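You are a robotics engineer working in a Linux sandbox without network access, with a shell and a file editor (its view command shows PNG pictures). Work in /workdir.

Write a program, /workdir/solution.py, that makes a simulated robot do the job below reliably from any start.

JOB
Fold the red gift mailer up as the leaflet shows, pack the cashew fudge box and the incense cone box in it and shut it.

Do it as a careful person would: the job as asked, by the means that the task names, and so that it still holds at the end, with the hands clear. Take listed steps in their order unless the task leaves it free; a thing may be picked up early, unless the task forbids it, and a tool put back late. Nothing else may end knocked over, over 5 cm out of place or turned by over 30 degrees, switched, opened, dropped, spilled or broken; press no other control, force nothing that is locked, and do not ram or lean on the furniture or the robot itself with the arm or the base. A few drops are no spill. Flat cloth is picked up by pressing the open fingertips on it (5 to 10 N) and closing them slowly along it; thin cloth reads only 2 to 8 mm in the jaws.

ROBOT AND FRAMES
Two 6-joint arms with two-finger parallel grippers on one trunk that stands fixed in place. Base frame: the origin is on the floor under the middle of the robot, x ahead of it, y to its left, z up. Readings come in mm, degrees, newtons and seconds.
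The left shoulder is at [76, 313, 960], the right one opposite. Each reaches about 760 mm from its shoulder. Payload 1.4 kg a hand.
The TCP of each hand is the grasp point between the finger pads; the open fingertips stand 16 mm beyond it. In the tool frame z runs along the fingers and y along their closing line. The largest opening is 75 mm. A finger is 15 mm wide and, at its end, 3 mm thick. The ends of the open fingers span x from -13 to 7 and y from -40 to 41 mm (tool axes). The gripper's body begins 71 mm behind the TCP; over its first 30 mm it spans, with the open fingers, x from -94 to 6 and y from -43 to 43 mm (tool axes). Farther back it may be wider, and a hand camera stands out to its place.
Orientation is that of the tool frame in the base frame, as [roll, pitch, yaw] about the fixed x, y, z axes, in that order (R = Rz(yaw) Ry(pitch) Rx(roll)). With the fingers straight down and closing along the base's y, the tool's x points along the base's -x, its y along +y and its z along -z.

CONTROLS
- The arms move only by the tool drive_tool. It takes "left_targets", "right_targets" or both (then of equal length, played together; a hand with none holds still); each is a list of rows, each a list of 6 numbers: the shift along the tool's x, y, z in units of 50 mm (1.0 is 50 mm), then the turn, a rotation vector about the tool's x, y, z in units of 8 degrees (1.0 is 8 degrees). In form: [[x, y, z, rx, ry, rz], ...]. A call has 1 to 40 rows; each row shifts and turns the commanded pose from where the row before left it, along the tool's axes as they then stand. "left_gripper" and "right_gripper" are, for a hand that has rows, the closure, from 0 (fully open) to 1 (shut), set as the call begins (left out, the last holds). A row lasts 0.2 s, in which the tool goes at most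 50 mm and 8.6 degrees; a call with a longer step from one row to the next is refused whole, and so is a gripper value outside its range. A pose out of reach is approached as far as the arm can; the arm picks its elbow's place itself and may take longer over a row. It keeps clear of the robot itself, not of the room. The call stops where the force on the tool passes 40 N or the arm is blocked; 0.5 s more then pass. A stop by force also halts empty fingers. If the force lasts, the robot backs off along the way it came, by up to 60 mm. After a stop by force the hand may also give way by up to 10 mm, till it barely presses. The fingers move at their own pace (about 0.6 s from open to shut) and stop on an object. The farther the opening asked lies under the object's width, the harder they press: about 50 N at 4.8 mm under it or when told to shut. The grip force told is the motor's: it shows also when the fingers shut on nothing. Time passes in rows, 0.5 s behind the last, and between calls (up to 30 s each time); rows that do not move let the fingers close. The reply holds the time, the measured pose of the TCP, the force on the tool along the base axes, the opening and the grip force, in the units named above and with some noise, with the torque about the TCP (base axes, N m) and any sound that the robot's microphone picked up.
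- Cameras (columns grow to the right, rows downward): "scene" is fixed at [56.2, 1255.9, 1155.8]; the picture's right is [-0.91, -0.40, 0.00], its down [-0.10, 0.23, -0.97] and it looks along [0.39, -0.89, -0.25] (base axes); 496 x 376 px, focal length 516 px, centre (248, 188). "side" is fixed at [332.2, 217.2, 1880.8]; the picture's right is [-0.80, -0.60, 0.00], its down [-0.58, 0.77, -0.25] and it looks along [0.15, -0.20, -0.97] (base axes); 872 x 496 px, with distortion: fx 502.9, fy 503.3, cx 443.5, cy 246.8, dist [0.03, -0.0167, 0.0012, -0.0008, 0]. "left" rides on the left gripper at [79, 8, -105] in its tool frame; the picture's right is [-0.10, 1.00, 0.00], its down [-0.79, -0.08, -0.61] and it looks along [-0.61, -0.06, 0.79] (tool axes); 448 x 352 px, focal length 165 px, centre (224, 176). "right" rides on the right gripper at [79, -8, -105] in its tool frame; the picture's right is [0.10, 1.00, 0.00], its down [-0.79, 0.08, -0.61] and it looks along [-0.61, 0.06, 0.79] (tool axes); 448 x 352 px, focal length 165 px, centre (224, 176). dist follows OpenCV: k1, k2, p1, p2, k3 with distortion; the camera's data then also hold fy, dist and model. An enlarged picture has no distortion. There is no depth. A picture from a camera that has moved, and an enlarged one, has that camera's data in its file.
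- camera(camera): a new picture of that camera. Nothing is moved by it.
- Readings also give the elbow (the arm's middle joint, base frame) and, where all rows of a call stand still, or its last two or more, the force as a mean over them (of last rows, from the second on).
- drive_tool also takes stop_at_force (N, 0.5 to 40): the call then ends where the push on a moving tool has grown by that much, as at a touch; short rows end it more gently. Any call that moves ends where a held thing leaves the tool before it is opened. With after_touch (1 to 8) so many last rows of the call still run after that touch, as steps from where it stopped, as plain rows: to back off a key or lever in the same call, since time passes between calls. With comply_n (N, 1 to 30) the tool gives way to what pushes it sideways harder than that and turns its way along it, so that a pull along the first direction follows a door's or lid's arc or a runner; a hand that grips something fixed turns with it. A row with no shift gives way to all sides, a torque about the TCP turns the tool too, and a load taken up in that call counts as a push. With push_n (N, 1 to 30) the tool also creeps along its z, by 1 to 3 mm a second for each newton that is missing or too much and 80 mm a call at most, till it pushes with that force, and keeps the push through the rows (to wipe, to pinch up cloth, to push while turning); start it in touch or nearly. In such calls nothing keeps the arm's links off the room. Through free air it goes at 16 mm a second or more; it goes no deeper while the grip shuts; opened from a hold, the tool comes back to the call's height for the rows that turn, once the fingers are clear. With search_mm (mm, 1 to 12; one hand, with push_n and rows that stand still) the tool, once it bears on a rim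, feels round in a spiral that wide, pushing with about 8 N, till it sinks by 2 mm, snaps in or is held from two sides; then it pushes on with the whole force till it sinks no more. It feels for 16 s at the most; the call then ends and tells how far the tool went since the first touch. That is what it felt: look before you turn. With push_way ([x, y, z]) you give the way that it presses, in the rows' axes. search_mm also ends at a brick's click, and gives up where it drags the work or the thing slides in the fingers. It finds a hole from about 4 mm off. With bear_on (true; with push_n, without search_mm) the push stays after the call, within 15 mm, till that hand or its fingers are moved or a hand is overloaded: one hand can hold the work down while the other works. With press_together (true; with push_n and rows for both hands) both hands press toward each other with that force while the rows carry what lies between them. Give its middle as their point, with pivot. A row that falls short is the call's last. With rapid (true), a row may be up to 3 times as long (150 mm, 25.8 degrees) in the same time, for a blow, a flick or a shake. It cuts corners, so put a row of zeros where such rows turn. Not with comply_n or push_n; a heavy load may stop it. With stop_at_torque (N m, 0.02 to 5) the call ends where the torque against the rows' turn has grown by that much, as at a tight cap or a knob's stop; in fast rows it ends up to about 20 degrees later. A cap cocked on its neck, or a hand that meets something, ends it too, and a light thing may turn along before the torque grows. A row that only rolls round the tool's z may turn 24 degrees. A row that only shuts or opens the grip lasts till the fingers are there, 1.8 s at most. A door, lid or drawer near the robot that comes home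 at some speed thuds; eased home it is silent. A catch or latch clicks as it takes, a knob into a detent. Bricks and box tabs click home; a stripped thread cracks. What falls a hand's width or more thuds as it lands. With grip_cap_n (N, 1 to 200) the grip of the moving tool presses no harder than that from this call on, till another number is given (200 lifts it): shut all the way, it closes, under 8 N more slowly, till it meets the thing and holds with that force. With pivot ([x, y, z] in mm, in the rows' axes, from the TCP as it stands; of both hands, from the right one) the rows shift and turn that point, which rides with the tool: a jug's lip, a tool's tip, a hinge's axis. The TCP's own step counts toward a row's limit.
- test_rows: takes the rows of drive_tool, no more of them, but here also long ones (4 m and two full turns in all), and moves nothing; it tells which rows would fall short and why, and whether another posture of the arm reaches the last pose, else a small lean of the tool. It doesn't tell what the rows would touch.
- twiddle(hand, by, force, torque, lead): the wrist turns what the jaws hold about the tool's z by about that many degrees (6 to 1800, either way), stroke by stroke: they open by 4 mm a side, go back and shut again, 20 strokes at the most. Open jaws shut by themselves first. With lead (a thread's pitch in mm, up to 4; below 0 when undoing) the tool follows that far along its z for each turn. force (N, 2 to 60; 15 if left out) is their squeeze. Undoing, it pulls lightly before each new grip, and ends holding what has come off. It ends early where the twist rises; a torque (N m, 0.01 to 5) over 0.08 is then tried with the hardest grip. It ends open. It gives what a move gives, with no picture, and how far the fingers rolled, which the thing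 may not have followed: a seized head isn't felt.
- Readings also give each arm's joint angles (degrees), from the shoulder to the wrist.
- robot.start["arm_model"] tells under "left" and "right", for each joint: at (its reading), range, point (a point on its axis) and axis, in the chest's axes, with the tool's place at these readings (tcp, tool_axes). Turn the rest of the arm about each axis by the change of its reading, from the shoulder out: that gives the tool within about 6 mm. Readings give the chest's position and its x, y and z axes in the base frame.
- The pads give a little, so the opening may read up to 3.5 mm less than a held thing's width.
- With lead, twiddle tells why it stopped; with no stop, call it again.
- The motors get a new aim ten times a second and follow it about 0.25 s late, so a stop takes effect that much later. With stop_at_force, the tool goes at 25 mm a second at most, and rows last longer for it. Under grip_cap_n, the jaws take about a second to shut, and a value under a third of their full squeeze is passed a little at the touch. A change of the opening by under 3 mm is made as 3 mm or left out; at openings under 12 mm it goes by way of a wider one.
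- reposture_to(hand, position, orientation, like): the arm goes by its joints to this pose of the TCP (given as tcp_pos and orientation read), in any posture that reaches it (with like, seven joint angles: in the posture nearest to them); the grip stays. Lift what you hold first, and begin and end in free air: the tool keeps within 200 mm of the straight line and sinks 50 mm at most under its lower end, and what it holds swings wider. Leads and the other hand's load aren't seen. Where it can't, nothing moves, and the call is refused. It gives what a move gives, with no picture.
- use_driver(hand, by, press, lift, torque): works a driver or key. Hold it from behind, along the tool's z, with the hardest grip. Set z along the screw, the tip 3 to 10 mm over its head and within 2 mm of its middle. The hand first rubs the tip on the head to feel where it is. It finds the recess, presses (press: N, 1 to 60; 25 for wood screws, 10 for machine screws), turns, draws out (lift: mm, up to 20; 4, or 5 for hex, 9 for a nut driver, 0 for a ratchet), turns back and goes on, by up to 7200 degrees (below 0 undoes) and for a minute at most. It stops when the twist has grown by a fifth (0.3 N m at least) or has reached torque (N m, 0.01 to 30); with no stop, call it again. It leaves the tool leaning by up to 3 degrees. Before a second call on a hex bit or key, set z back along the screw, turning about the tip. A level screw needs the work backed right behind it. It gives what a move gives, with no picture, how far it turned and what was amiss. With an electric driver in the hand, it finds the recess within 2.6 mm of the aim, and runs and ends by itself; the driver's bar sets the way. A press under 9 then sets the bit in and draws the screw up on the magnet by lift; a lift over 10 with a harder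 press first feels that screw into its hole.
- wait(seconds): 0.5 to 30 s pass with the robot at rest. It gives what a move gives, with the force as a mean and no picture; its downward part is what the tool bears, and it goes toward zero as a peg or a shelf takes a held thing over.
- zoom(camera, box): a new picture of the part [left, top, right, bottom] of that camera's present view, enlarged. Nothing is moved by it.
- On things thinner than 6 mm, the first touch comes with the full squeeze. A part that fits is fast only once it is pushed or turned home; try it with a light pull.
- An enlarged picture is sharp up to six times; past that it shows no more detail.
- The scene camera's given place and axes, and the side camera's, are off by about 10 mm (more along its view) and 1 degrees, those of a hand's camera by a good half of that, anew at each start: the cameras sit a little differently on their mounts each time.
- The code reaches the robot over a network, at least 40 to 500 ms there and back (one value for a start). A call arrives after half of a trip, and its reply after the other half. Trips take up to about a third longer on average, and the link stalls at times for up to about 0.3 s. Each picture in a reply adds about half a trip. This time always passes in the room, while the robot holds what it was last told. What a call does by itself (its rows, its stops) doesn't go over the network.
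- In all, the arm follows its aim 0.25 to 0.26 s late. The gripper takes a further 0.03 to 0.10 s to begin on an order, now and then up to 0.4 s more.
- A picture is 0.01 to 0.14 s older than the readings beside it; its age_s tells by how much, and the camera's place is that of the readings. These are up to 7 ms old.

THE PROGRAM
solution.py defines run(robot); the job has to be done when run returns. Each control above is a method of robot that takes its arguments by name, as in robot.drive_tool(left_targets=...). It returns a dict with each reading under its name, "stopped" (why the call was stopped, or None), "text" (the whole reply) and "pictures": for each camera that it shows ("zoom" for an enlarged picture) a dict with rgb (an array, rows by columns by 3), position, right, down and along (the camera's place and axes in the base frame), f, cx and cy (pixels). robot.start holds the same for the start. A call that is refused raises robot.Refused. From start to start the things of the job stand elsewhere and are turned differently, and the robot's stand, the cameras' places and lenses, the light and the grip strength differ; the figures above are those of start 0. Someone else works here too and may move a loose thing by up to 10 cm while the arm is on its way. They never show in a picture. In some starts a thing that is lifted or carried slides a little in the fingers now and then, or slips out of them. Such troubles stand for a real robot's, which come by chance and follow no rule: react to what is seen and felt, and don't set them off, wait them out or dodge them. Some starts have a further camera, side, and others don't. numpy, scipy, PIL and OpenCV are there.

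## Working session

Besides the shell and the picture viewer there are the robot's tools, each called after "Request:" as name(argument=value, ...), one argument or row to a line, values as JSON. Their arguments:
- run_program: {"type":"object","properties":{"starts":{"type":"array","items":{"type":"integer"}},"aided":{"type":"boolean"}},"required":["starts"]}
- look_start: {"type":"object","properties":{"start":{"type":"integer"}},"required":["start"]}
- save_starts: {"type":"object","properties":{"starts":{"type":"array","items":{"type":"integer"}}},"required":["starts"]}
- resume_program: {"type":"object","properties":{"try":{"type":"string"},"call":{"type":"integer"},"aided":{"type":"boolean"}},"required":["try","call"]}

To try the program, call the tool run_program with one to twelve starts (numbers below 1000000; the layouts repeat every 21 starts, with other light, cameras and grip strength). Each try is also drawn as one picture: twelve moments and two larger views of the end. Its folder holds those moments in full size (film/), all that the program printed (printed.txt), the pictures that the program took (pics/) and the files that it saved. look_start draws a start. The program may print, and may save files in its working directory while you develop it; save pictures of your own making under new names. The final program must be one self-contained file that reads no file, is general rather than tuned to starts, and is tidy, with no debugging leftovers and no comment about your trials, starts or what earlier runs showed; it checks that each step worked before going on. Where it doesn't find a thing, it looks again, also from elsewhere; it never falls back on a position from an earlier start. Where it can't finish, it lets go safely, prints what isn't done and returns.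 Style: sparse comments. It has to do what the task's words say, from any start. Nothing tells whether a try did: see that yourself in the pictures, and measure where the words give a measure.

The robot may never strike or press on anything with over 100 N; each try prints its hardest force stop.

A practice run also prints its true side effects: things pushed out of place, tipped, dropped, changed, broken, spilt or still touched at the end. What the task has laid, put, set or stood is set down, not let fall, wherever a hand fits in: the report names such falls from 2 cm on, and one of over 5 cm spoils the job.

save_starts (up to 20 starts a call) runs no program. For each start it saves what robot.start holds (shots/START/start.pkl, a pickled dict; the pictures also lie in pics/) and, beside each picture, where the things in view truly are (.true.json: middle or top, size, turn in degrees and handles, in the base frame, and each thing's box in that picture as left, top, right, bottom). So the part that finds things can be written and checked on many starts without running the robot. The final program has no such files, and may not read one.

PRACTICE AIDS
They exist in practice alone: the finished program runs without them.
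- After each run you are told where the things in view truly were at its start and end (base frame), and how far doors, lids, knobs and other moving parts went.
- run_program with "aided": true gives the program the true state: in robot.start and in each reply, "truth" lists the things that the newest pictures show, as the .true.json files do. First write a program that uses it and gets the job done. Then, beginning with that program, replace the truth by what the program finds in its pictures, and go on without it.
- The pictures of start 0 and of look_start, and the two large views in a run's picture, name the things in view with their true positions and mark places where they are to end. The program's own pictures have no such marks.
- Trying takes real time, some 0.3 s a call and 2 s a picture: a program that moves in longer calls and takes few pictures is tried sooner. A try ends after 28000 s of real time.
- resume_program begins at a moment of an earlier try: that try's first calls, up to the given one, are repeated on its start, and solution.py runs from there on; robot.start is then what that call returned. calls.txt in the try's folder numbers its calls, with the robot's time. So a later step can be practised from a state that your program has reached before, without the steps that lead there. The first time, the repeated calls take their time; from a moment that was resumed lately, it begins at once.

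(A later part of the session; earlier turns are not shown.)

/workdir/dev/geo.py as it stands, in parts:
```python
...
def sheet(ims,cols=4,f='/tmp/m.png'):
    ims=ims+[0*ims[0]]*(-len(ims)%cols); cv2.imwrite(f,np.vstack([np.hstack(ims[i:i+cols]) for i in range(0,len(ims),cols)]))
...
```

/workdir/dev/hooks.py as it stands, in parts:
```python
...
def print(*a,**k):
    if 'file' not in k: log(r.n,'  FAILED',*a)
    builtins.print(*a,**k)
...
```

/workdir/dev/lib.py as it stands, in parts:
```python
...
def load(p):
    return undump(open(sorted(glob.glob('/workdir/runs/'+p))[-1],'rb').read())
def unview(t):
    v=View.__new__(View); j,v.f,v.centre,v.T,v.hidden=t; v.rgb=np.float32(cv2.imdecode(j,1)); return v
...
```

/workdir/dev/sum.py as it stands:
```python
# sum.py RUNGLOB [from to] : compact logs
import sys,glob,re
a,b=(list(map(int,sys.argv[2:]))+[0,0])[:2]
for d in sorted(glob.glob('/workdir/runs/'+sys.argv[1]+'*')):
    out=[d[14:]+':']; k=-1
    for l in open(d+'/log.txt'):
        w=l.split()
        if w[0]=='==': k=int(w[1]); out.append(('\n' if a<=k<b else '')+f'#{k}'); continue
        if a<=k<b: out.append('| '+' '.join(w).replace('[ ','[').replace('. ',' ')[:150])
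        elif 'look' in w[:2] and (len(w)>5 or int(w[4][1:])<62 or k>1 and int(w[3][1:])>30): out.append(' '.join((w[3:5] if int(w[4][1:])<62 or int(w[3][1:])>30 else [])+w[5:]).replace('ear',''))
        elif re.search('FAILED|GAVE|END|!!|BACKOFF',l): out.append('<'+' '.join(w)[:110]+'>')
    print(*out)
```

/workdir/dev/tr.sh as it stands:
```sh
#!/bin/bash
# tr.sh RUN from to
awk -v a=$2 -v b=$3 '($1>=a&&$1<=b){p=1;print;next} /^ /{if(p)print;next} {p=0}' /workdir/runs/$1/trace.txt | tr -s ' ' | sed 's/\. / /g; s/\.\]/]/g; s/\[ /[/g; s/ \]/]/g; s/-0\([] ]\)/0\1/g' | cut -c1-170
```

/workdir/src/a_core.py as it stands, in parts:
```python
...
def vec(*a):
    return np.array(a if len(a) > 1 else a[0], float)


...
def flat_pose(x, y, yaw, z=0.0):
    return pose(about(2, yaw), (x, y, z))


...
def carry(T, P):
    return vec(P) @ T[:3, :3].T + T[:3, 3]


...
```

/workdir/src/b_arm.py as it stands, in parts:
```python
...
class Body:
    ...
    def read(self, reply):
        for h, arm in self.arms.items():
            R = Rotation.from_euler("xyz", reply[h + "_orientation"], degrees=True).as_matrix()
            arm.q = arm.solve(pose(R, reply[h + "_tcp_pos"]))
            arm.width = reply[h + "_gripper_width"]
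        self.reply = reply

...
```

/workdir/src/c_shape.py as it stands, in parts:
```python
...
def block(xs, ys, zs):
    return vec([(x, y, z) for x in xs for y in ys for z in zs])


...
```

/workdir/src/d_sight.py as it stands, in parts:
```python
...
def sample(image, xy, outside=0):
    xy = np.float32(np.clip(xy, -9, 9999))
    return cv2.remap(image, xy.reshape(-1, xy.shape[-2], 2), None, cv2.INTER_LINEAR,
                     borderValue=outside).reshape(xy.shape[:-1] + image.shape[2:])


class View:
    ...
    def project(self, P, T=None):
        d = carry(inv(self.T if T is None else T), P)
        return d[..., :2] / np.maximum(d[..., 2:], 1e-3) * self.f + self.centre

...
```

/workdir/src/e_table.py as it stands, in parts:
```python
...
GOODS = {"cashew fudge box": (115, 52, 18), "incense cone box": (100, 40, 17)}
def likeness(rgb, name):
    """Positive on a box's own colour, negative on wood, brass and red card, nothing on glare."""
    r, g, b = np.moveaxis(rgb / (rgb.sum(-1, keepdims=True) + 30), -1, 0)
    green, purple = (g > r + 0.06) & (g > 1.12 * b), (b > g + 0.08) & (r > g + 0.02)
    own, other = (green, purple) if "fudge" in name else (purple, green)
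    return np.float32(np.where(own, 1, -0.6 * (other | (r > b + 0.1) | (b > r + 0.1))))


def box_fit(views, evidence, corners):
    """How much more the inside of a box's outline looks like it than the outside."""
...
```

```bash
cd /workdir && python3 dev/sum.py 081_start5 14 20 | tail -7; python3 dev/sum.py 081_start7 14 20| tail -7; ls runs/081_start3 | tr '\n' ' '
```

```text
081_start5: #0 #1 #2 F=18 #3 B=23 #4 B=95 BL=-37 BR=-37 #5 F=90 FL=-24 FR=-24 #6 F=90 B=81 BR=88 #7 F=90 B=81 FR=86 #8 F=90 B=84 BL=81 #9 F=90 B=84 FL=88 #10 F=90 B=84 outerR=41 #11 <!! 356 ['heard: click, click']> F=90 B=88 outerR=90 topR=81 innerR=98 VIS FR:81/90 innerR:111/98 #12 VIS FR:80/90 innerR:112/98 VIS FR:81/90 innerR:110/98 F=91 B=88 outerL=39 VIS FR:81/90 innerR:111/98 #13 <!! 407 ['heard: click, click']> F=91 B=91 outerL=90 topL=80 innerL=99 VIS FL:80/90 BL:79/90 topL:93/80 FR:81/90 topR:70/81 innerR:109/98 
#14 | 421 look 399,141,-120 d9 q72 VIS earFL:77/90 topL:89/80 earFR:79/90 topR:72/82 innerR:108/98 tilt2 | 426 box cashew 459,-222,159 w52 true 452,-223,753,159 t0 | 428 box cashew 451,-222,159 w52 true 452,-223,753,159 t0 | 440 look 398,141,-120 d2 q78 VIS earFL:76/90 earFR:79/90 topR:71/82 innerR:108/98 | !! 447 ["right hand out of reach, approached as far as the arm can: row 1 (row 1: the arm can't take that pose from this posture; short by 0.0 mm and  | 447 FAILED pack the cashew fudge box: an arm out of reach | 447 BACKOFF | 460 look 396,132,-120 d11 q83 VIS earFL:76/90 earBL:77/90 earFR:78/90 topR:71/82 | 463 box cashew 413,105,58 w52 true 422,114,752,60 t0 
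#15 | 465 box incens 492,-133,164 w40 true 483,-134,752,164 t0 | 467 box incens 482,-131,167 w40 true 483,-134,752,164 t0 | 479 look 390,134,-120 d6 q80 VIS earFR:78/90 innerR:110/98 | 488 box incens 370,143,60 w40 true 376,138,751,58 t0 
#16 | 494 look 388,133,-121 d3 q84 VIS earFL:76/90 earFR:79/90 topR:73/82 innerR:111/98 | 501 look 419,191,-81 d7 q81 VIS earFL:78/90 earFR:81/90 topR:73/82 innerR:111/97 | 522 look 420,194,-80 d6 q79 wingL=94 VIS earBL:78/90 innerL:108/98 earFR:81/90 topR:69/82 innerR:109/97 
#17 | 531 look 420,192,-80 d3 q83 VIS earFL:78/90 earBL:78/90 innerL:111/98 earFR:81/90 topR:67/82 | 538 look 416,200,-91 d3 q81 VIS earFL:77/90 earBL:79/90 wingL:86/94 innerL:114/98 earFR:81/90 topR:68/82 innerR:111/97 | 559 look 407,209,-93 d16 q81 wingR=30 VIS earFL:78/90 earBL:80/90 wingL:85/94 innerL:113/98 earBR:80/90 topR:68/82 | 559 BACKOFF | 573 look 408,208,-93 d2 q86 wingR=30 VIS earFL:79/90 earBL:80/90 wingL:85/94 topL:73/81 innerL:115/98 earFR:79/90 topR:65/82 | 578 look 408,206,-93 d2 q84 VIS earFL:79/90 earBL:81/90 innerL:114/98 earFR:80/90 topR:65/82 | 601 look 408,210,-93 d4 q81 wingR=91 VIS earFL:77/90 earBL:80/90 innerL:115/98 earBR:81/90 topR:65/82 innerR:114/97 
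#18 | 608 look 437,205,-11 d7 q85 VIS earFL:81/90 topL:72/81 innerL:116/98 earFR:80/90 topR:64/82 innerR:114/97 | 615 look 438,207,-11 d3 q79 VIS earFL:81/90 topL:69/81 innerL:117/98 topR:62/82 | 625 look 440,208,-11 d3 q80 tuck=39 VIS earFL:81/90 topL:69/81 innerL:118/98 topR:57/82 
#19 | 630 look 438,208,-11 d1 q82 VIS topL:67/81 innerL:121/98 earBR:78/90 topR:55/82 innerR:114/97 | !! 643 ['stopped in row 3 (left hand): the held thing left the tool; the commanded pose is now the measured one'] | 655 look 435,202,-11 d8 q88 lid=91 tuck=89 VIS lid:107/91 earFL:81/90 topL:65/81 innerL:122/98 topR:54/82 | 655 BACKOFF | END 20 657 2416s
081_start7: #0 #1 #2 F=17 #3 B=23 #4 B=96 BL=-39 BR=-39 #5 F=91 FL=-28 FR=-28 #6 F=89 B=80 BR=83 #7 F=89 B=82 FR=91 #8 F=89 B=84 BL=84 #9 F=89 B=84 FL=88 #10 F=90 B=84 outerR=42 #11 <!! 327 ['heard: click, click']> F=89 B=88 outerR=90 topR=80 innerR=99 VIS topR:90/80 #12 VIS BR:79/90 topR:89/80 VIS BR:78/90 F=91 B=88 outerL=39 VIS BR:78/90 #13 <!! 376 ['heard: click, click']> F=91 B=88 outerL=90 topL=80 innerL=99 VIS FL:81/90 BL:79/90 BR:78/90 
#14 | 391 look 394,190,-120 d4 q83 VIS earFL:74/90 earBR:78/90 | 396 box cashew 397,-24,166 w52 true 391,-28,753,169 t0 | 398 box cashew 393,-29,170 w52 true 391,-28,753,169 t0 | 414 look 398,207,-119 d19 q76 VIS earFL:74/90 earBR:79/90 | 419 look 398,207,-119 d1 q74 VIS earFL:75/90 earBR:78/90 | 419 FAILED pack the cashew fudge box: a move is beyond the right arm's reach | 419 BACKOFF | !! 420 ['left hand out of reach, approached as far as the arm can: row 10 (row 10: the arm would meet the other arm; short by 17.0 mm and 3.0 degrees) | !! 423 ['right hand out of reach, approached as far as the arm can: row 1 (row 1: the arm would meet the other arm; short by 19.0 mm and 1.0 degrees)' | 429 look 399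,205,-119 d2 q87 VIS earFL:75/90 | 436 look 398,206,-119 d2 q85 VIS earFL:74/90 earBR:76/90 | 444 look 392,195,-119 d8 q85 VIS earFL:74/90 innerL:108/99 earBR:74/90 innerR:107/99 | 449 box cashew 369,159,60 w52 true 370,164,752,61 t180 
#15 | 451 box incens 383,-121,175 w40 true 377,-118,752,174 t0 | 453 box incens 378,-119,175 w40 true 377,-118,752,174 t0 | 468 look 390,195,-119 d1 q80 VIS earFL:74/90 earBR:74/90 | 478 box incens 386,225,62 w40 true 373,214,769,60 t0 
#16 | 484 look 395,198,-119 d6 q84 VIS earFL:75/90 earBR:73/90 innerR:108/99 | 491 look 416,195,-80 d2 q77 VIS earFL:75/90 innerL:108/98 earBR:74/90 innerR:108/99 | 512 look 415,186,-81 d10 q75 wingL=37 VIS earBL:74/90 innerL:107/98 earBR:76/90 innerR:108/99 | 512 BACKOFF | 526 look 415,186,-81 d1 q82 wingL=36 VIS earFL:75/90 earBL:73/90 innerL:111/98 | 531 look 414,185,-81 d2 q81 VIS earFL:75/90 earBR:80/90 innerR:107/99 | 554 look 414,186,-81 d2 q80 wingL=90 VIS earBL:75/90 innerL:113/98 earBR:80/90 innerR:107/99 
#17 | 563 look 418,184,-81 d4 q78 VIS earFL:77/90 earBL:75/90 innerL:114/98 | 570 look 414,200,-91 d2 q84 VIS earFL:79/90 earBL:75/90 innerL:113/98 | 591 look 405,208,-93 d16 q84 wingR=30 VIS earFL:80/90 earBL:74/90 innerL:112/98 earBR:81/90 | 591 BACKOFF | 605 look 405,207,-93 d1 q85 wingR=30 VIS earFL:77/90 earBL:78/90 innerL:112/98 | 610 look 405,206,-93 d2 q80 VIS earFL:80/90 earBL:80/90 innerL:112/98 | 633 look 406,209,-93 d3 q80 wingR=94 VIS earFL:80/90 earBL:79/90 innerL:112/98 earBR:78/90 
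#18 | 640 look 436,200,-11 d3 q89 VIS earFL:80/90 earBL:80/90 innerL:110/98 earFR:101/90 | 647 look 437,203,-11 d3 q86 VIS earFL:80/90 earBL:80/90 innerL:111/98 | 657 look 437,200,-11 d4 q88 tuck=39 VIS earFL:79/90 earBL:81/90 innerL:112/98 
#19 | 662 look 435,203,-11 d4 q89 VIS earBL:81/90 topL:73/81 innerL:113/98 earBR:75/90 | 685 look 434,201,-10 d4 q87 lid=79 tuck=98 VIS F:84/89 earFL:75/90 earBL:81/90 topL:72/81 innerL:115/98 | 685 BACKOFF | 689 look 434,201,-10 d0 q87 lid=79 tuck=98 VIS F:84/89 earFL:72/90 earBL:81/90 topL:72/81 innerL:115/98 | 694 look 435,201,-10 d1 q88 VIS earBL:81/90 topL:70/81 innerL:115/98 earBR:75/90 | 717 look 418,167,-4 d50 q81 lid=79 tuck=99 VIS F:84/89 earFL:71/90 outerL:100/90 topL:72/81 innerL:117/98 | GAVE UP 19 | 717 BACKOFF | END 19 717 2587s
box_0054_c.bin box_0054_i.bin box_0405_c.bin box_0407_c.bin box_0430_c.bin box_0432_c.bin box_0433_c.bin box_0435_c.bin calls.txt ck_10_274.bin ck_11_299.bin ck_12_341.bin ck_13_367.bin ck_14_392.bin ck_1_54.bin ck_2_79.bin ck_3_103.bin ck_4_122.bin ck_5_148.bin ck_6_178.bin ck_7_209.bin ck_8_227.bin ck_9_257.bin film.png fit_0048.bin fit_0050.bin fit_0059.bin fit_0067.bin fit_0072.bin fit_0079.bin fit_0085.bin fit_0103.bin fit_0109.bin fit_0122.bin fit_0128.bin fit_0148.bin fit_0155.bin fit_0178.bin fit_0184.bin fit_0191.bin fit_0209.bin fit_0227.bin fit_0236.bin fit_0257.bin fit_0274.bin fit_0283.bin fit_0290.bin fit_0299.bin fit_0306.bin fit_0341.bin fit_0351.bin fit_0358.bin fit_0367.bin fit_0392.bin fit_0399.bin fit_0427.bin log.txt printed.txt solution.py trace.txt 
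```

```bash
cd /workdir && dev/tr.sh 081_start3 399 418; echo; dev/tr.sh 081_start3 433 446; echo; dev/tr.sh 081_start7 391 449; grep -n "447" runs/081_start5/log.txt | cut -c1-500;  dev/tr.sh 081_start5 428 448
```

```text
400 14 unclamp r [49 -65 40] [46 -62 43] [0 0 0] [0 -1 0] 39.5 0.1
401 14 let_go r [75 -65 88] [74 -63 87] [0 0 0] [2 0 2] 39.5 0.0
402 14 park l [-154 -241 289] [-153 -244 292] [0 0 0] [-1 1 -3] 75.0 0.2
403 14 park r [429 128 296] [429 129 295] [0 0 0] [0 0 0] 74.5 0.1
406 14 travel r [360 253 89] [362 251 88] [0 0 0] [0 0 0] 74.5 0.1
408 14 pack r [357 264 69] [358 264 70] [0 0 0] [0 0 -1] 74.5 0.1
409 14 pack r [357 264 69] [356 265 70] [0 0 0] [0 0 1] 74.5 0.1
410 14 pack r [357 264 69] [358 263 69] [0 0 0] [0 0 0] 74.5 0.1
411 14 pack r [357 264 69] [357 263 70] [0 0 0] [0 0 0] 74.5 0.0
412 14 pack r [357 264 69] [359 263 68] [0 0 0] [0 0 0] 74.5 0.0
413 14 pack r [357 264 44] [358 263 43] [0 0 0] [0 0 0] 74.5 0.1
414 14 pack r [357 264 44] [355 266 45] [0 0 0] [0 0 1] 74.5 0.1
415 14 pack r [357 264 44] [358 266 45] [0 0 0] [0 0 0] 74.5 0.1
416 14 pack r [357 264 44] [356 264 45] [0 0 0] [0 0 1] 74.5 0.0
417 14 pack r [357 264 44] [356 263 45] [0 0 0] [0 0 1] 0.0 0.0
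418 14 park l [-87 -179 290] [-87 -181 292] [0 0 0] [0 1 -3] 75.0 0.1

434 14 travel r [358 252 89] [360 249 88] [0 0 0] [0 0 1] 75.0 0.1
436 14 pack r [357 262 69] [358 261 69] [0 0 0] [0 0 0] 75.0 0.0
437 14 pack r [357 262 69] [358 262 68] [0 0 0] [0 0 1] 75.0 0.0
438 14 pack r [357 262 69] [358 262 69] [0 0 0] [0 0 1] 75.0 0.0
439 14 pack r [357 262 69] [357 263 71] [0 0 0] [0 0 0] 75.0 0.1
440 14 pack r [357 262 69] [358 259 67] [0 0 0] [0 0 1] 75.0 0.0
441 14 pack r [357 262 44] [358 259 44] [0 0 0] [0 0 0] 75.0 0.1
442 14 pack r [357 262 44] [356 260 44] [0 0 0] [0 0 1] 75.0 0.1
443 14 pack r [357 262 44] [357 263 45] [0 0 0] [0 0 -1] 75.0 0.0
444 14 pack r [357 262 44] [357 260 43] [0 0 0] [0 0 0] 75.0 0.0
445 14 pack r [357 262 44] [358 257 42] [0 0 0] [0 0 1] 75.0 0.0
446 14 pack r [357 262 44] [357 259 43] [0 0 0] [0 0 1] 0.0 12.2

392 14 unclamp r [45 -64 40] [48 -61 41] [0 0 0] [0 0 1] 40.3 0.1
393 14 let_go r [70 -64 88] [70 -62 89] [0 0 0] [0 0 -1] 40.3 0.0
394 14 park l [-99 -227 289] [-98 -230 291] [0 0 0] [-1 1 -3] 74.9 0.1
395 14 park r [486 136 293] [486 136 294] [0 0 0] [0 0 -1] 74.9 0.1
397 14 travel r [180 113 55] [183 113 57] [0 0 0] [-1 0 -1] 74.9 0.1
399 14 pack r [186 111 35] [189 110 38] [0 0 0] [-1 0 -1] 74.9 0.1
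400 14 pack r [186 111 35] [183 112 39] [0 0 0] [0 0 -1] 74.9 0.1
401 14 pack r [186 111 35] [185 112 35] [0 0 0] [0 0 -1] 74.9 0.0
402 14 pack r [186 111 35] [188 112 36] [0 0 0] [0 0 0] 74.9 0.0
403 14 pack r [186 111 35] [184 111 38] [0 0 0] [0 0 -2] 74.9 0.1
404 14 pack r [187 111 10] [189 109 11] [0 0 0] [0 0 -1] 74.9 0.1
405 14 pack r [187 111 10] [187 113 11] [0 0 0] [0 0 0] 74.9 0.1
406 14 pack r [187 111 10] [186 111 11] [0 0 0] [0 0 -1] 74.9 0.1
407 14 pack r [187 111 10] [185 110 11] [0 0 0] [0 0 -1] 50.9 9.4
408 14 carry_out r [186 111 55] [189 109 53] [0 0 0] [0 0 0] 50.9 9.3
410 14 travel r [26 -41 110] [32 -42 104] [0 0 0] [0 0 1] 50.9 9.6
415 14 travel r [26 -41 110] [30 -45 105] [0 0 0] [-1 1 0] 50.9 9.7
421 14 back_off r [31 -44 105] [31 -45 106] [0 0 0] [0 0 0] 50.9 8.6
422 14 back_off r [31 -44 105] [31 -45 106] [0 0 0] [0 0 0] 65.0 0.1
424 14 park r [506 130 293] [503 131 295] [0 0 0] [0 0 0] 74.9 0.1
430 14 park l [-20 -163 290] [-17 -159 285] [0 0 0] [0 -2 3] 74.9 0.2
432 14 travel r [69 -62 84] [70 -61 83] [0 0 0] [0 0 1] 39.0 0.0
437 14 pinch r [45 -62 40] [47 -62 38] [0 0 0] [0 0 1] 39.0 0.1
438 14 clamp r [45 -62 40] [45 -62 40] [0 0 0] [0 0 0] 2.6 52.5
439 14 park l [-20 -161 290] [-20 -161 289] [0 0 0] [0 0 0] 74.9 0.1
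440 14 pack r [63 -61 40] [59 -61 42] [0 0 0] [0 0 -1] 2.6 53.4
445 14 unclamp r [50 -61 40] [46 -61 41] [0 0 0] [1 0 0] 40.3 0.0
446 14 let_go r [76 -61 88] [74 -62 88] [0 0 0] [0 0 0] 40.3 0.0
447 14 park l [-99 -221 289] [-99 -225 292] [0 0 0] [0 1 -2] 74.9 0.1
448 14 travel r [10 -40 92] [5 -40 103] [0 0 0] [0 0 -1] 50.6 0.1
84:  !! 447 ["right hand out of reach, approached as far as the arm can: row 1 (row 1: the arm can't take that pose from this posture; short by 0.0 mm and 3.0 degrees)"]
85:447   FAILED pack the cashew fudge box: an arm out of reach
86:447   BACKOFF
429 14 pack r [286 222 35] [287 220 37] [0 0 0] [0 1 -1] 74.5 0.1
430 14 pack r [286 222 35] [285 221 36] [0 0 0] [0 1 -1] 74.5 0.0
431 14 pack r [286 222 10] [287 220 11] [0 0 0] [0 1 -1] 74.5 0.1
432 14 pack r [286 222 10] [284 224 12] [0 0 0] [0 1 -1] 74.5 0.1
433 14 pack r [286 222 10] [285 222 10] [0 0 0] [0 0 0] 74.5 0.0
434 14 pack r [286 222 10] [286 221 9] [0 0 0] [0 0 0] 50.8 7.3
435 14 carry_out r [286 222 55] [287 221 52] [0 0 0] [0 -1 1] 50.8 7.6
436 14 travel r [26 -41 110] [27 -42 108] [0 0 0] [0 0 2] 50.8 7.9
441 14 pack r [-4 22 26] [2 20 22] [0 0 0] [-1 0 1] 50.8 7.7
442 14 pack r [-4 22 26] [-2 22 24] [0 0 0] [0 0 1] 50.8 7.6
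443 14 pack r [-4 22 26] [-3 20 23] [0 0 0] [0 0 1] 50.8 7.7
444 14 pack r [-4 22 26] [-3 23 24] [0 0 0] [1 0 2] 50.8 7.7
445 14 pack r [-4 22 26] [-3 21 24] [0 0 0] [0 0 0] 50.8 7.1
446 14 pack r [-4 23 20] [2 22 14] [0 0 -3] [0 0 -2] 50.8 7.5
448 14 park l [-72 -206 283] [-71 -209 283] [0 0 0] [0 1 -1] 75.0 0.2
```

```bash
cd /workdir && cat dev/geo.py; python3 - <<'E'
import json,glob
for lay in range(21):
    T={}
    for f in glob.glob(f'/workdir/shots/{lay}/pics/*.true.json'): T|={t['name']:t for t in json.load(open(f))['things']}
    if lay==3:
        for k,t in T.items():
            if 'mailer' not in k[4:] or len(k)<16: print({a:b for a,b in t.items() if a!='box'})
    print(lay,[(k[:6],[int(x) for x in t['centre'][:2]],int(t['yaw'])) for k,t in T.items() if not k.startswith('red gift mailer') and 'centre' in t and 'yaw' in t])
E
```

```text
from scipy.spatial import ConvexHull
import pickle
np.set_printoptions(precision=1, suppress=True, linewidth=220)
def arms():
    st=pickle.load(open('/workdir/shots/0/start.pkl','rb'))
    class X: start=st
    return list(Body(X).arms.values())
def _dots():
    D={}
    for k,(_,_,_,o) in PANELS.items():
        e=np.concatenate([np.linspace(a,b,int(norm(b-a)/2)+2)[:-1] for a,b in zip(o,np.roll(o,-1,0))])
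        g=[(x,y,0) for x in np.arange(o[:,0].min()+2,o[:,0].max(),4) for y in np.arange(o[:,1].min()+2,o[:,1].max(),4) if cv2.pointPolygonTest(np.float32(o[:,:2]),(x,y),False)>0]
        D[k]=np.r_[e,vec(g)]
    return D
DOTS=_dots()
PN=['f0','f1','f2','f3']*2+['plate','lump','stalk','cam','motor','j5','link4','j4','fore','upper']
def gaps(parts,folds,M,lim=25):
    """{panel:(gap,part)} under lim, and table"""
    Ps=panel_poses(folds,M); out={}
    W={k:carry(Ps[k],d) for k,d in DOTS.items()}
    for n,p in zip(PN,parts):
        t=p[:,2].min()-M[2,3]
        if t<out.get('table',(lim,))[0]: out['table']=(round(t),n)
        lo,hi=p.min(0)-lim,p.max(0)+lim; E=None
        for k,w in W.items():
            w=w[((w>lo)&(w<hi)).all(1)]
            if not len(w): continue
            if E is None: E=np.unique(ConvexHull(p).equations.round(4),axis=0)
            g=(w@E[:,:3].T+E[:,3]).max(1).min()-1.5
            if g<out.get(k,(lim,))[0]: out[k]=(round(g),n)
    return out
_DIRS=unit(np.random.default_rng(0).normal(size=(1500,3)))
def armgap(A,B):
    a=np.array([(p@_DIRS.T).min(0) for p in A]); b=np.array([(p@_DIRS.T).max(0) for p in B])
    g=(a[:,None]-b[None]).max(2); i,j=np.unravel_index(g.argmin(),g.shape); return round(g.min()),PN[i],PN[j]
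def draw(partsets,folds,M,eye=(1,.6,.8),size=400,span=620,centre=None):
    R=facing(-vec(eye),np.cross(-vec(eye),(0,0,1)) if abs(eye[2])<50 else (0,-1,0)); c=M[:3,3]+(0,0,90) if centre is None else centre
    im=np.full((size,size,3),235,'u1'); zb=np.full((size,size),1e9); yy,xx=np.mgrid[:size,:size]
    def face(p,col):
        d=(p-c)@R*size/span; d[:,:2]+=size/2; n=unit(np.cross(d,np.roll(d,-1,0)).sum(0))
        if abs(n[2])<.02: n[2]=.02
        m=np.zeros((size,size),'u1'); cv2.fillPoly(m,[np.int32(d[:,:2]*8)],1,shift=3)
        if len(p)>3: cv2.polylines(m,[np.int32(d[:,:2]*8)],True,2,shift=3)
        I=np.nonzero(m); z=np.clip(d[0,2]-((xx[I]-d[0,0])*n[0]+(yy[I]-d[0,1])*n[1])/n[2],d[:,2].min(),d[:,2].max()); ok=z<zb[I]; I=(I[0][ok],I[1][ok])
        zb[I]=z[ok]; im[I]=vec(col)*(.45+.55*abs(n@unit((.4,.5,.8))))*np.where(m[I]==2,.4,1)[:,None]
    Ps=panel_poses(folds,M)
    for k,v in PANELS.items(): face(carry(Ps[k],v[3]),(70,70,240))
    for parts,col in zip(partsets,((220,160,90),(110,200,110))):
        for p in parts:
            for s in ConvexHull(p).simplices: face(p[s],col)
    return im
def sheet(ims,cols=4,f='/tmp/m.png'):
    ims=ims+[0*ims[0]]*(-len(ims)%cols); cv2.imwrite(f,np.vstack([np.hstack(ims[i:i+cols]) for i in range(0,len(ims),cols)]))
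from scipy.spatial import cKDTree
def leans(toward,tilt,edge):
    G=np.array(np.meshgrid(toward,tilt,edge,indexing='ij')).reshape(3,-1).T
    return G,np.array([lean(*g) for g in G])
def rate(arm,T,opening,dots,others=(),skip=0,table=740):
    """per tool pose: joint room, card gap, arm gap, beam gap, table gap. skip: ignore finger balls with radius<=skip"""
    q=arm.angles(T); P,rad=arm_balls(arm,q,opening); k=rad>skip
    card=(cKDTree(dots).query(P[...,k,:],distance_upper_bound=90)[0].clip(0,90)-rad[k]-1.5).min(-1)
    gap=np.full(card.shape,99.)
    for O,ro in others:
        for o,r_ in zip(O,ro): gap=np.minimum(gap,(norm(P-o)-rad-r_).min(-1))
    return np.stack([room_in_joints(q),card,gap,(norm(P-np.clip(P,*BEAM))-rad).min(-1),(P[...,2]-rad-table)[...,rad>8].min(-1)],-1)
def top(G,S,need=(12,15,35,25,15),n=5):
    sc=(S-need).min(-1)
    for i in np.argsort(-sc)[:n]: print(G[i],S[i].round(),'score %.0f'%sc[i])
0 [('cashew', [460, -269], -88), ('incens', [553, -263], -83), ('gold g', [505, -266], -86)]
1 [('cashew', [582, -180], -15), ('incens', [602, -90], -10)]
2 [('cashew', [402, -98], -134), ('incens', [471, -160], -129), ('gold g', [435, -128], -132)]
{'name': 'red gift mailer', 'centre': [487.0, 167.0, 741.0], 'size': [206.0, 123.0, 3.0], 'yaw': -61.0, 'tilt': 0, 'foot_top_z': [740.0, 743.0]}
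{'name': 'cashew fudge box', 'centre': [421.0, -309.0, 753.0], 'size': [115.0, 52.0, 18.0], 'yaw': -107.0, 'tilt': 0, 'foot_top_z': [744.0, 762.0]}
{'name': 'incense cone box', 'centre': [510.0, -334.0, 752.0], 'size': [100.0, 40.0, 17.0], 'yaw': -102.0, 'tilt': 0, 'foot_top_z': [744.0, 761.0]}
{'name': 'gold gift tray', 'centre': [464.0, -321.0, 746.0], 'size': [170.0, 200.0, 13.0], 'yaw': -105.0, 'tilt': 0, 'foot_top_z': [740.0, 753.0]}
3 [('cashew', [421, -309], -107), ('incens', [510, -334], -102), ('gold g', [464, -321], -105)]
4 [('cashew', [380, -206], 1), ('incens', [376, -113], 6), ('gold g', [378, -161], 3)]
5 [('cashew', [452, -223], -21), ('incens', [483, -135], -16), ('gold g', [467, -180], -19)]
6 [('cashew', [463, -158], 135), ('incens', [400, -227], 140)]
7 [('cashew', [391, -28], 169), ('incens', [376, -120], 174)]
8 [('cashew', [326, -264], -93), ('incens', [419, -266], -88), ('gold g', [371, -265], -91)]
9 [('cashew', [334, -117], -99), ('incens', [427, -128], -94)]
10 [('cashew', [454, -196], 78), ('incens', [362, -180], 83), ('gold g', [410, -188], 80)]
11 [('cashew', [333, -386], -77), ('incens', [423, -362], -72), ('gold g', [377, -374], -75)]
12 [('cashew', [441, -264], 52), ('incens', [365, -209], 57), ('gold g', [404, -237], 54)]
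13 [('cashew', [458, -155], 61), ('incens', [376, -112], 66)]
14 [('cashew', [389, -85], 72), ('incens', [300, -59], 77), ('gold g', [346, -72], 74)]
15 [('cashew', [378, -343], -124), ('incens', [456, -393], -119), ('gold g', [416, -367], -122)]
16 [('cashew', [342, -142], -123), ('incens', [421, -190], -118)]
17 [('cashew', [409, -124], -176), ('incens', [418, -217], -171)]
18 [('cashew', [348, -270], -88), ('incens', [440, -263], -83), ('gold g', [392, -267], -86)]
19 [('cashew', [426, -187], 12), ('incens', [404, -97], 17)]
20 []
```

```bash
cd /workdir && python3 - <<'E'
import json,glob
j=json.load(open(glob.glob('/workdir/shots/3/pics/*side.true.json')[0]))
print({k:v for k,v in j.items() if k!='things'})
for t in j['things']:
    if not t['name'].startswith('red gift mailer,') : print(str({a:b for a,b in t.items() if a!='box'})[:260])
E
ls start0 start0/pics runs/081_start5 | tr '\n' ' ' | sed 's/fit_[0-9]*.bin//g'; tail -5 runs/081_start5/printed.txt | cut -c1-400
```

```text
{'time_s': 0.0}
{'name': 'red gift mailer', 'centre': [487.0, 167.0, 741.0], 'size': [206.0, 123.0, 3.0], 'yaw': -61.0, 'tilt': 0, 'foot_top_z': [740.0, 743.0]}
{'name': 'cashew fudge box', 'centre': [421.0, -309.0, 753.0], 'size': [115.0, 52.0, 18.0], 'yaw': -107.0, 'tilt': 0, 'foot_top_z': [744.0, 762.0]}
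{'name': 'red gift mailer inside', 'top': [490.0, 169.0, 743.0], 'size': [162.0, 96.0], 'yaw': -61.0}
{'name': 'incense cone box', 'centre': [510.0, -334.0, 752.0], 'size': [100.0, 40.0, 17.0], 'yaw': -102.0, 'tilt': 0, 'foot_top_z': [744.0, 761.0]}
{'name': 'red gift mailer left inner wall', 'centre': [388.0, 346.0, 741.0], 'handles': [[377.0, 366.0, 741.0]], 'moves': 'turns', 'axis': [0.88, 0.48, 0.0], 'pivot': [403.0, 318.0, 741.0], 'now': 0.0, 'shut_open': [90.0, 0.0]}
{'name': 'red gift mailer left wall top', 'centre': [405.0, 316.0, 741.0], 'moves': 'turns', 'axis': [0.88, 0.48, 0.0], 'pivot': [407.0, 312.0, 741.0], 'now': 0.0, 'shut_open': [90.0, 0.0]}
{'name': 'red gift mailer right front ear', 'centre': [467.0, 11.0, 741.0], 'handles': [[481.0, -7.0, 741.0]], 'moves': 'turns', 'axis': [-0.88, -0.48, 0.0], 'pivot': [452.0, 34.0, 741.0], 'now': -0.0, 'shut_open': [90.0, 0.0]}
{'name': 'red gift mailer left outer wall', 'centre': [422.0, 285.0, 741.0], 'moves': 'turns', 'axis': [0.88, 0.48, 0.0], 'pivot': [437.0, 257.0, 741.0], 'now': 0.0, 'shut_open': [90.0, 0.0]}
{'name': 'gold gift tray', 'centre': [464.0, -321.0, 746.0], 'size': [170.0, 200.0, 13.0], 'yaw': -105.0, 'tilt': 0, 'foot_top_z': [740.0, 753.0]}
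{'name': 'red gift mailer left back ear', 'centre': [506.0, 322.0, 741.0], 'handles': [[492.0, 340.0, 741.0]], 'moves': 'turns', 'axis': [0.88, 0.48, 0.0], 'pivot': [521.0, 299.0, 741.0], 'now': 0.0, 'shut_open': [90.0, 0.0]}
{'name': 'red gift mailer front wall', 'centre': [405.0, 122.0, 741.0], 'moves': 'turns', 'axis': [-0.48, 0.88, 0.0], 'pivot': [433.0, 137.0, 741.0], 'now': 0.0, 'shut_open': [90.0, 0.0]}
{'name': 'red gift mailer left front ear', 'centre': [345.0, 234.0, 741.0], 'handles': [[338.0, 255.0, 741.0]], 'moves': 'turns', 'axis': [0.88, 0.48, 0.0], 'pivot': [356.0, 209.0, 741.0], 'now': -0.0, 'shut_open': [90.0, 0.0]}
{'name': 'red gift mailer left lid wing', 'centre': [594.0, 357.0, 741.0], 'handles': [[594.0, 383.0, 741.0]], 'moves': 'turns', 'axis': [0.88, 0.48, 0.0], 'pivot': [603.0, 335.0, 741.0], 'now': 0.0, 'shut_open': [90.0, 0.0]}
{'name': 'red gift mailer right wall top', 'centre': [568.0, 18.0, 741.0], 'moves': 'turns', 'axis': [-0.88, -0.48, 0.0], 'pivot': [566.0, 21.0, 741.0], 'now': 0.0, 'shut_open': [90.0, 0.0]}
{'name': 'red gift mailer right inner wall', 'centre': [585.0, -12.0, 741.0], 'handles': [[596.0, -33.0, 741.0]], 'moves': 'turns', 'axis': [-0.88, -0.48, 0.0], 'pivot': [570.0, 15.0, 741.0], 'now': 0.0, 'shut_open': [90.0, 0.0]}
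{'name': 'red gift mailer right outer wall', 'centre': [551.0, 48.0, 741.0], 'moves': 'turns', 'axis': [-0.88, -0.48, 0.0], 'pivot': [536.0, 76.0, 741.0], 'now': 0.0, 'shut_open': [90.0, 0.0]}
runs/081_start5: box_0052_c.bin box_0052_i.bin box_0426_c.bin box_0428_c.bin box_0463_c.bin box_0465_i.bin box_0467_i.bin box_0488_i.bin calls.txt ck_10_294.bin ck_11_319.bin ck_12_364.bin ck_13_389.bin ck_14_414.bin ck_15_463.bin ck_16_488.bin ck_17_522.bin ck_18_601.bin ck_19_625.bin ck_1_52.bin ck_20_655.bin ck_2_101.bin ck_3_125.bin ck_4_144.bin ck_5_170.bin ck_6_199.bin ck_7_230.bin ck_8_247.bin ck_9_277.bin film.png                                                     log.txt printed.txt solution.py trace.txt  start0: pics  start0/pics: 000_left.json 000_left.png 000_right.json 000_right.png 000_scene.json 000_scene.png 000_side.json 000_side.png pack the cashew fudge box: an arm out of reach
```

View /workdir/runs/081_start5/film.png

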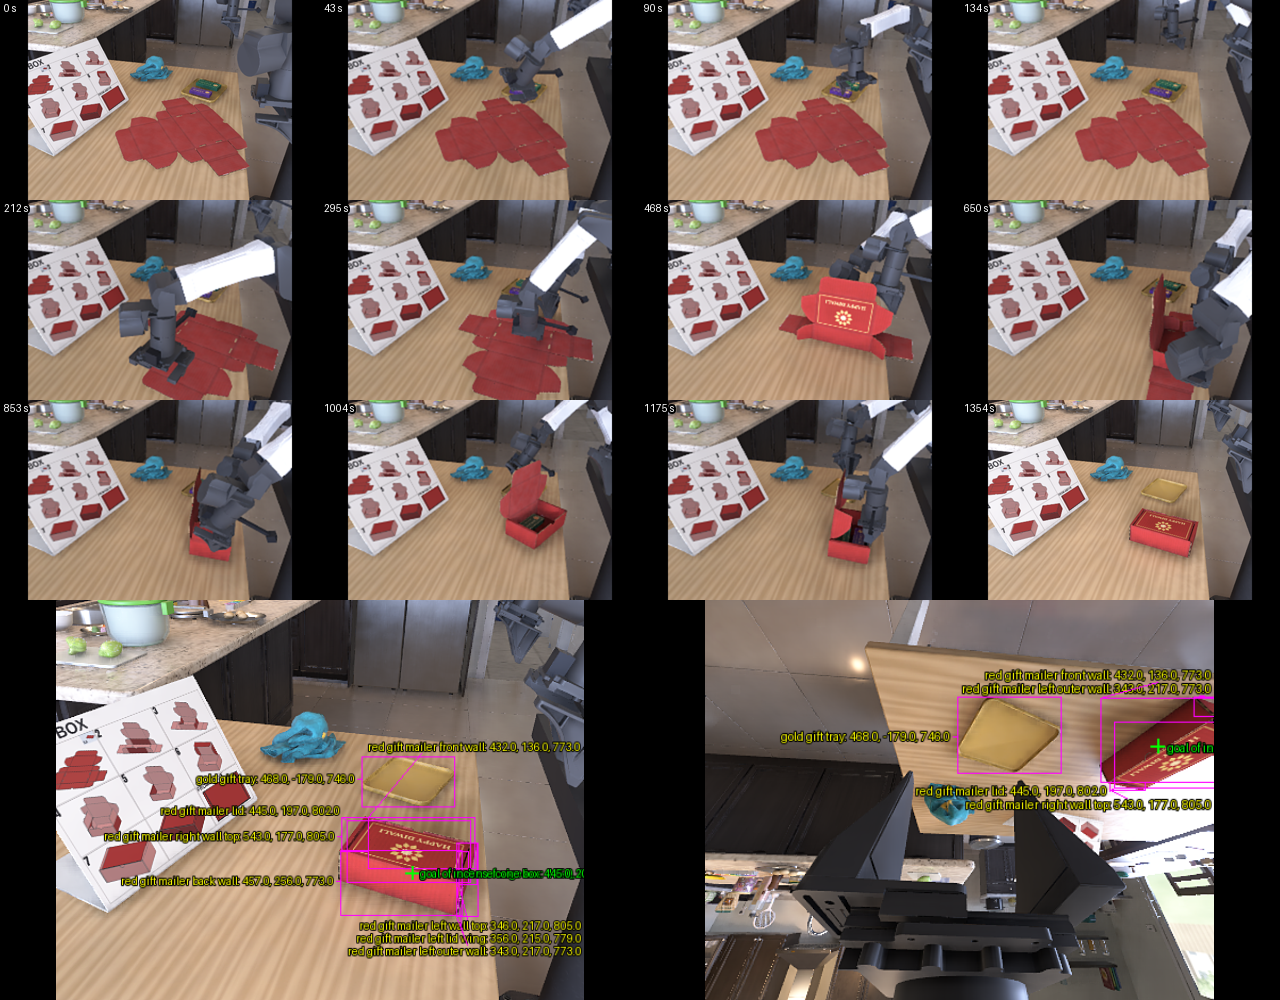

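```bash
cd /workdir && cat > /tmp/v.py <<'E'
exec(open('/workdir/dev/lib.py').read())
ims=[]
for p in ['081_start4/box_0423*','081_start4/box_0425*','081_start4/box_0428*','081_start5/box_0463*','081_start5/box_0488*','081_start7/box_0449*','081_start7/box_0478*','081_start3/box_0405*']:
    d=load(p); v=unview(d['views'][0]); t=d['true']; x=v.project(vec([t['centre']]))[0]
    s=60 if v.f<200 else 70
    im=cv2.getRectSubPix(np.uint8(v.rgb[...,::-1]),(2*s,2*s),tuple(map(float,x))); ims.append(cv2.resize(im,(300,300),interpolation=cv2.INTER_CUBIC))
    P=carry(flat_pose(*t['centre'][:2],t['yaw'],t['centre'][2]+9),block((-30,0,30),(-10,0,10),[0]))
    print(p,len(d['views']),np.median(sample(v.rgb,v.project(P)),axis=0))
sheet(ims,4)
E
python3 /tmp/v.py
```

```text
081_start4/box_0423* 1 [40.  58.6 37.5]
081_start4/box_0425* 1 [62.7 49.7 34.8]
081_start4/box_0428* 1 [32.6 41.2 26.8]
081_start5/box_0463* 1 [36.1 34.7 24.8]
081_start5/box_0488* 1 [92.4 59.6 73.2]
081_start7/box_0449* 1 [31.9 49.1 33.2]
081_start7/box_0478* 1 [101.1  71.5  72.4]
081_start3/box_0405* 1 [ 69.4 100.3  75.1]
```

View /tmp/m.png

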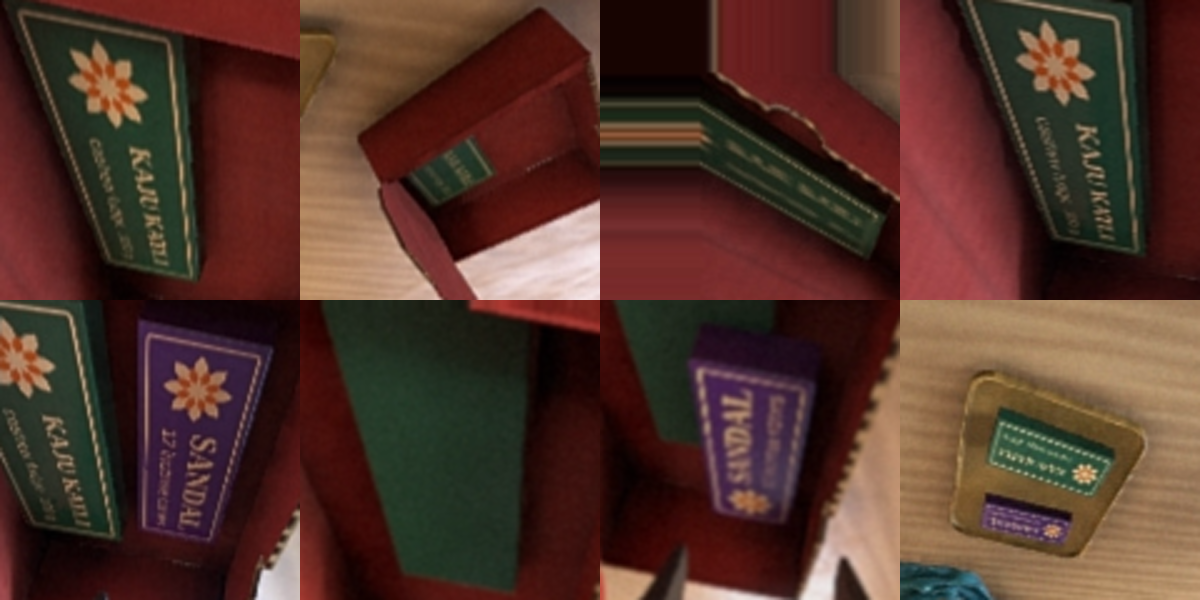

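```bash
cd /workdir && cat > /tmp/v.py <<'E'
exec(open('/workdir/dev/lib.py').read())
ims=[]
for p in ['081_start4/box_0423*','081_start4/box_0425*','081_start4/box_0428*','081_start5/box_0463*','081_start3/box_0405*','081_start3/box_0430*']:
    d=load(p); v=unview(d['views'][0]); t=d['true']; J=load(p[:10]+'/ck_14_*')
    T=flat_pose(*(t['centre'][:2]+J.off),t['yaw'],d['args'][0]+3); C=carry(T,block((-.5,.5),(-.5,.5),(0,1))*GOODS[d['name']])
    e=likeness(v.rgb,d['name'])*(v.hidden==0)
    print(p,J.off,box_fit([v],[e],C))
    im=np.uint8(v.rgb[...,::-1]*.5+np.stack([0*e,e>0,e<0],-1)*100); cv2.polylines(im,[np.int32(cv2.convexHull(np.float32(v.project(C))))],True,(255,255,255))
    ims.append(cv2.resize(im,(400,314)))
sheet(ims,3)
E
python3 /tmp/v.py
```

```text
081_start4/box_0423* [9.3 6.7] 0.13529824170301546
081_start4/box_0425* [9.3 6.7] 0.1156599836290947
081_start4/box_0428* [9.3 6.7] 0.152809144789353
081_start5/box_0463* [-7.7  5.9] 0.17239815811626613
081_start3/box_0405* [5.6 3.8] 0.37416402796017273
081_start3/box_0430* [5.6 3.8] 0.0
```

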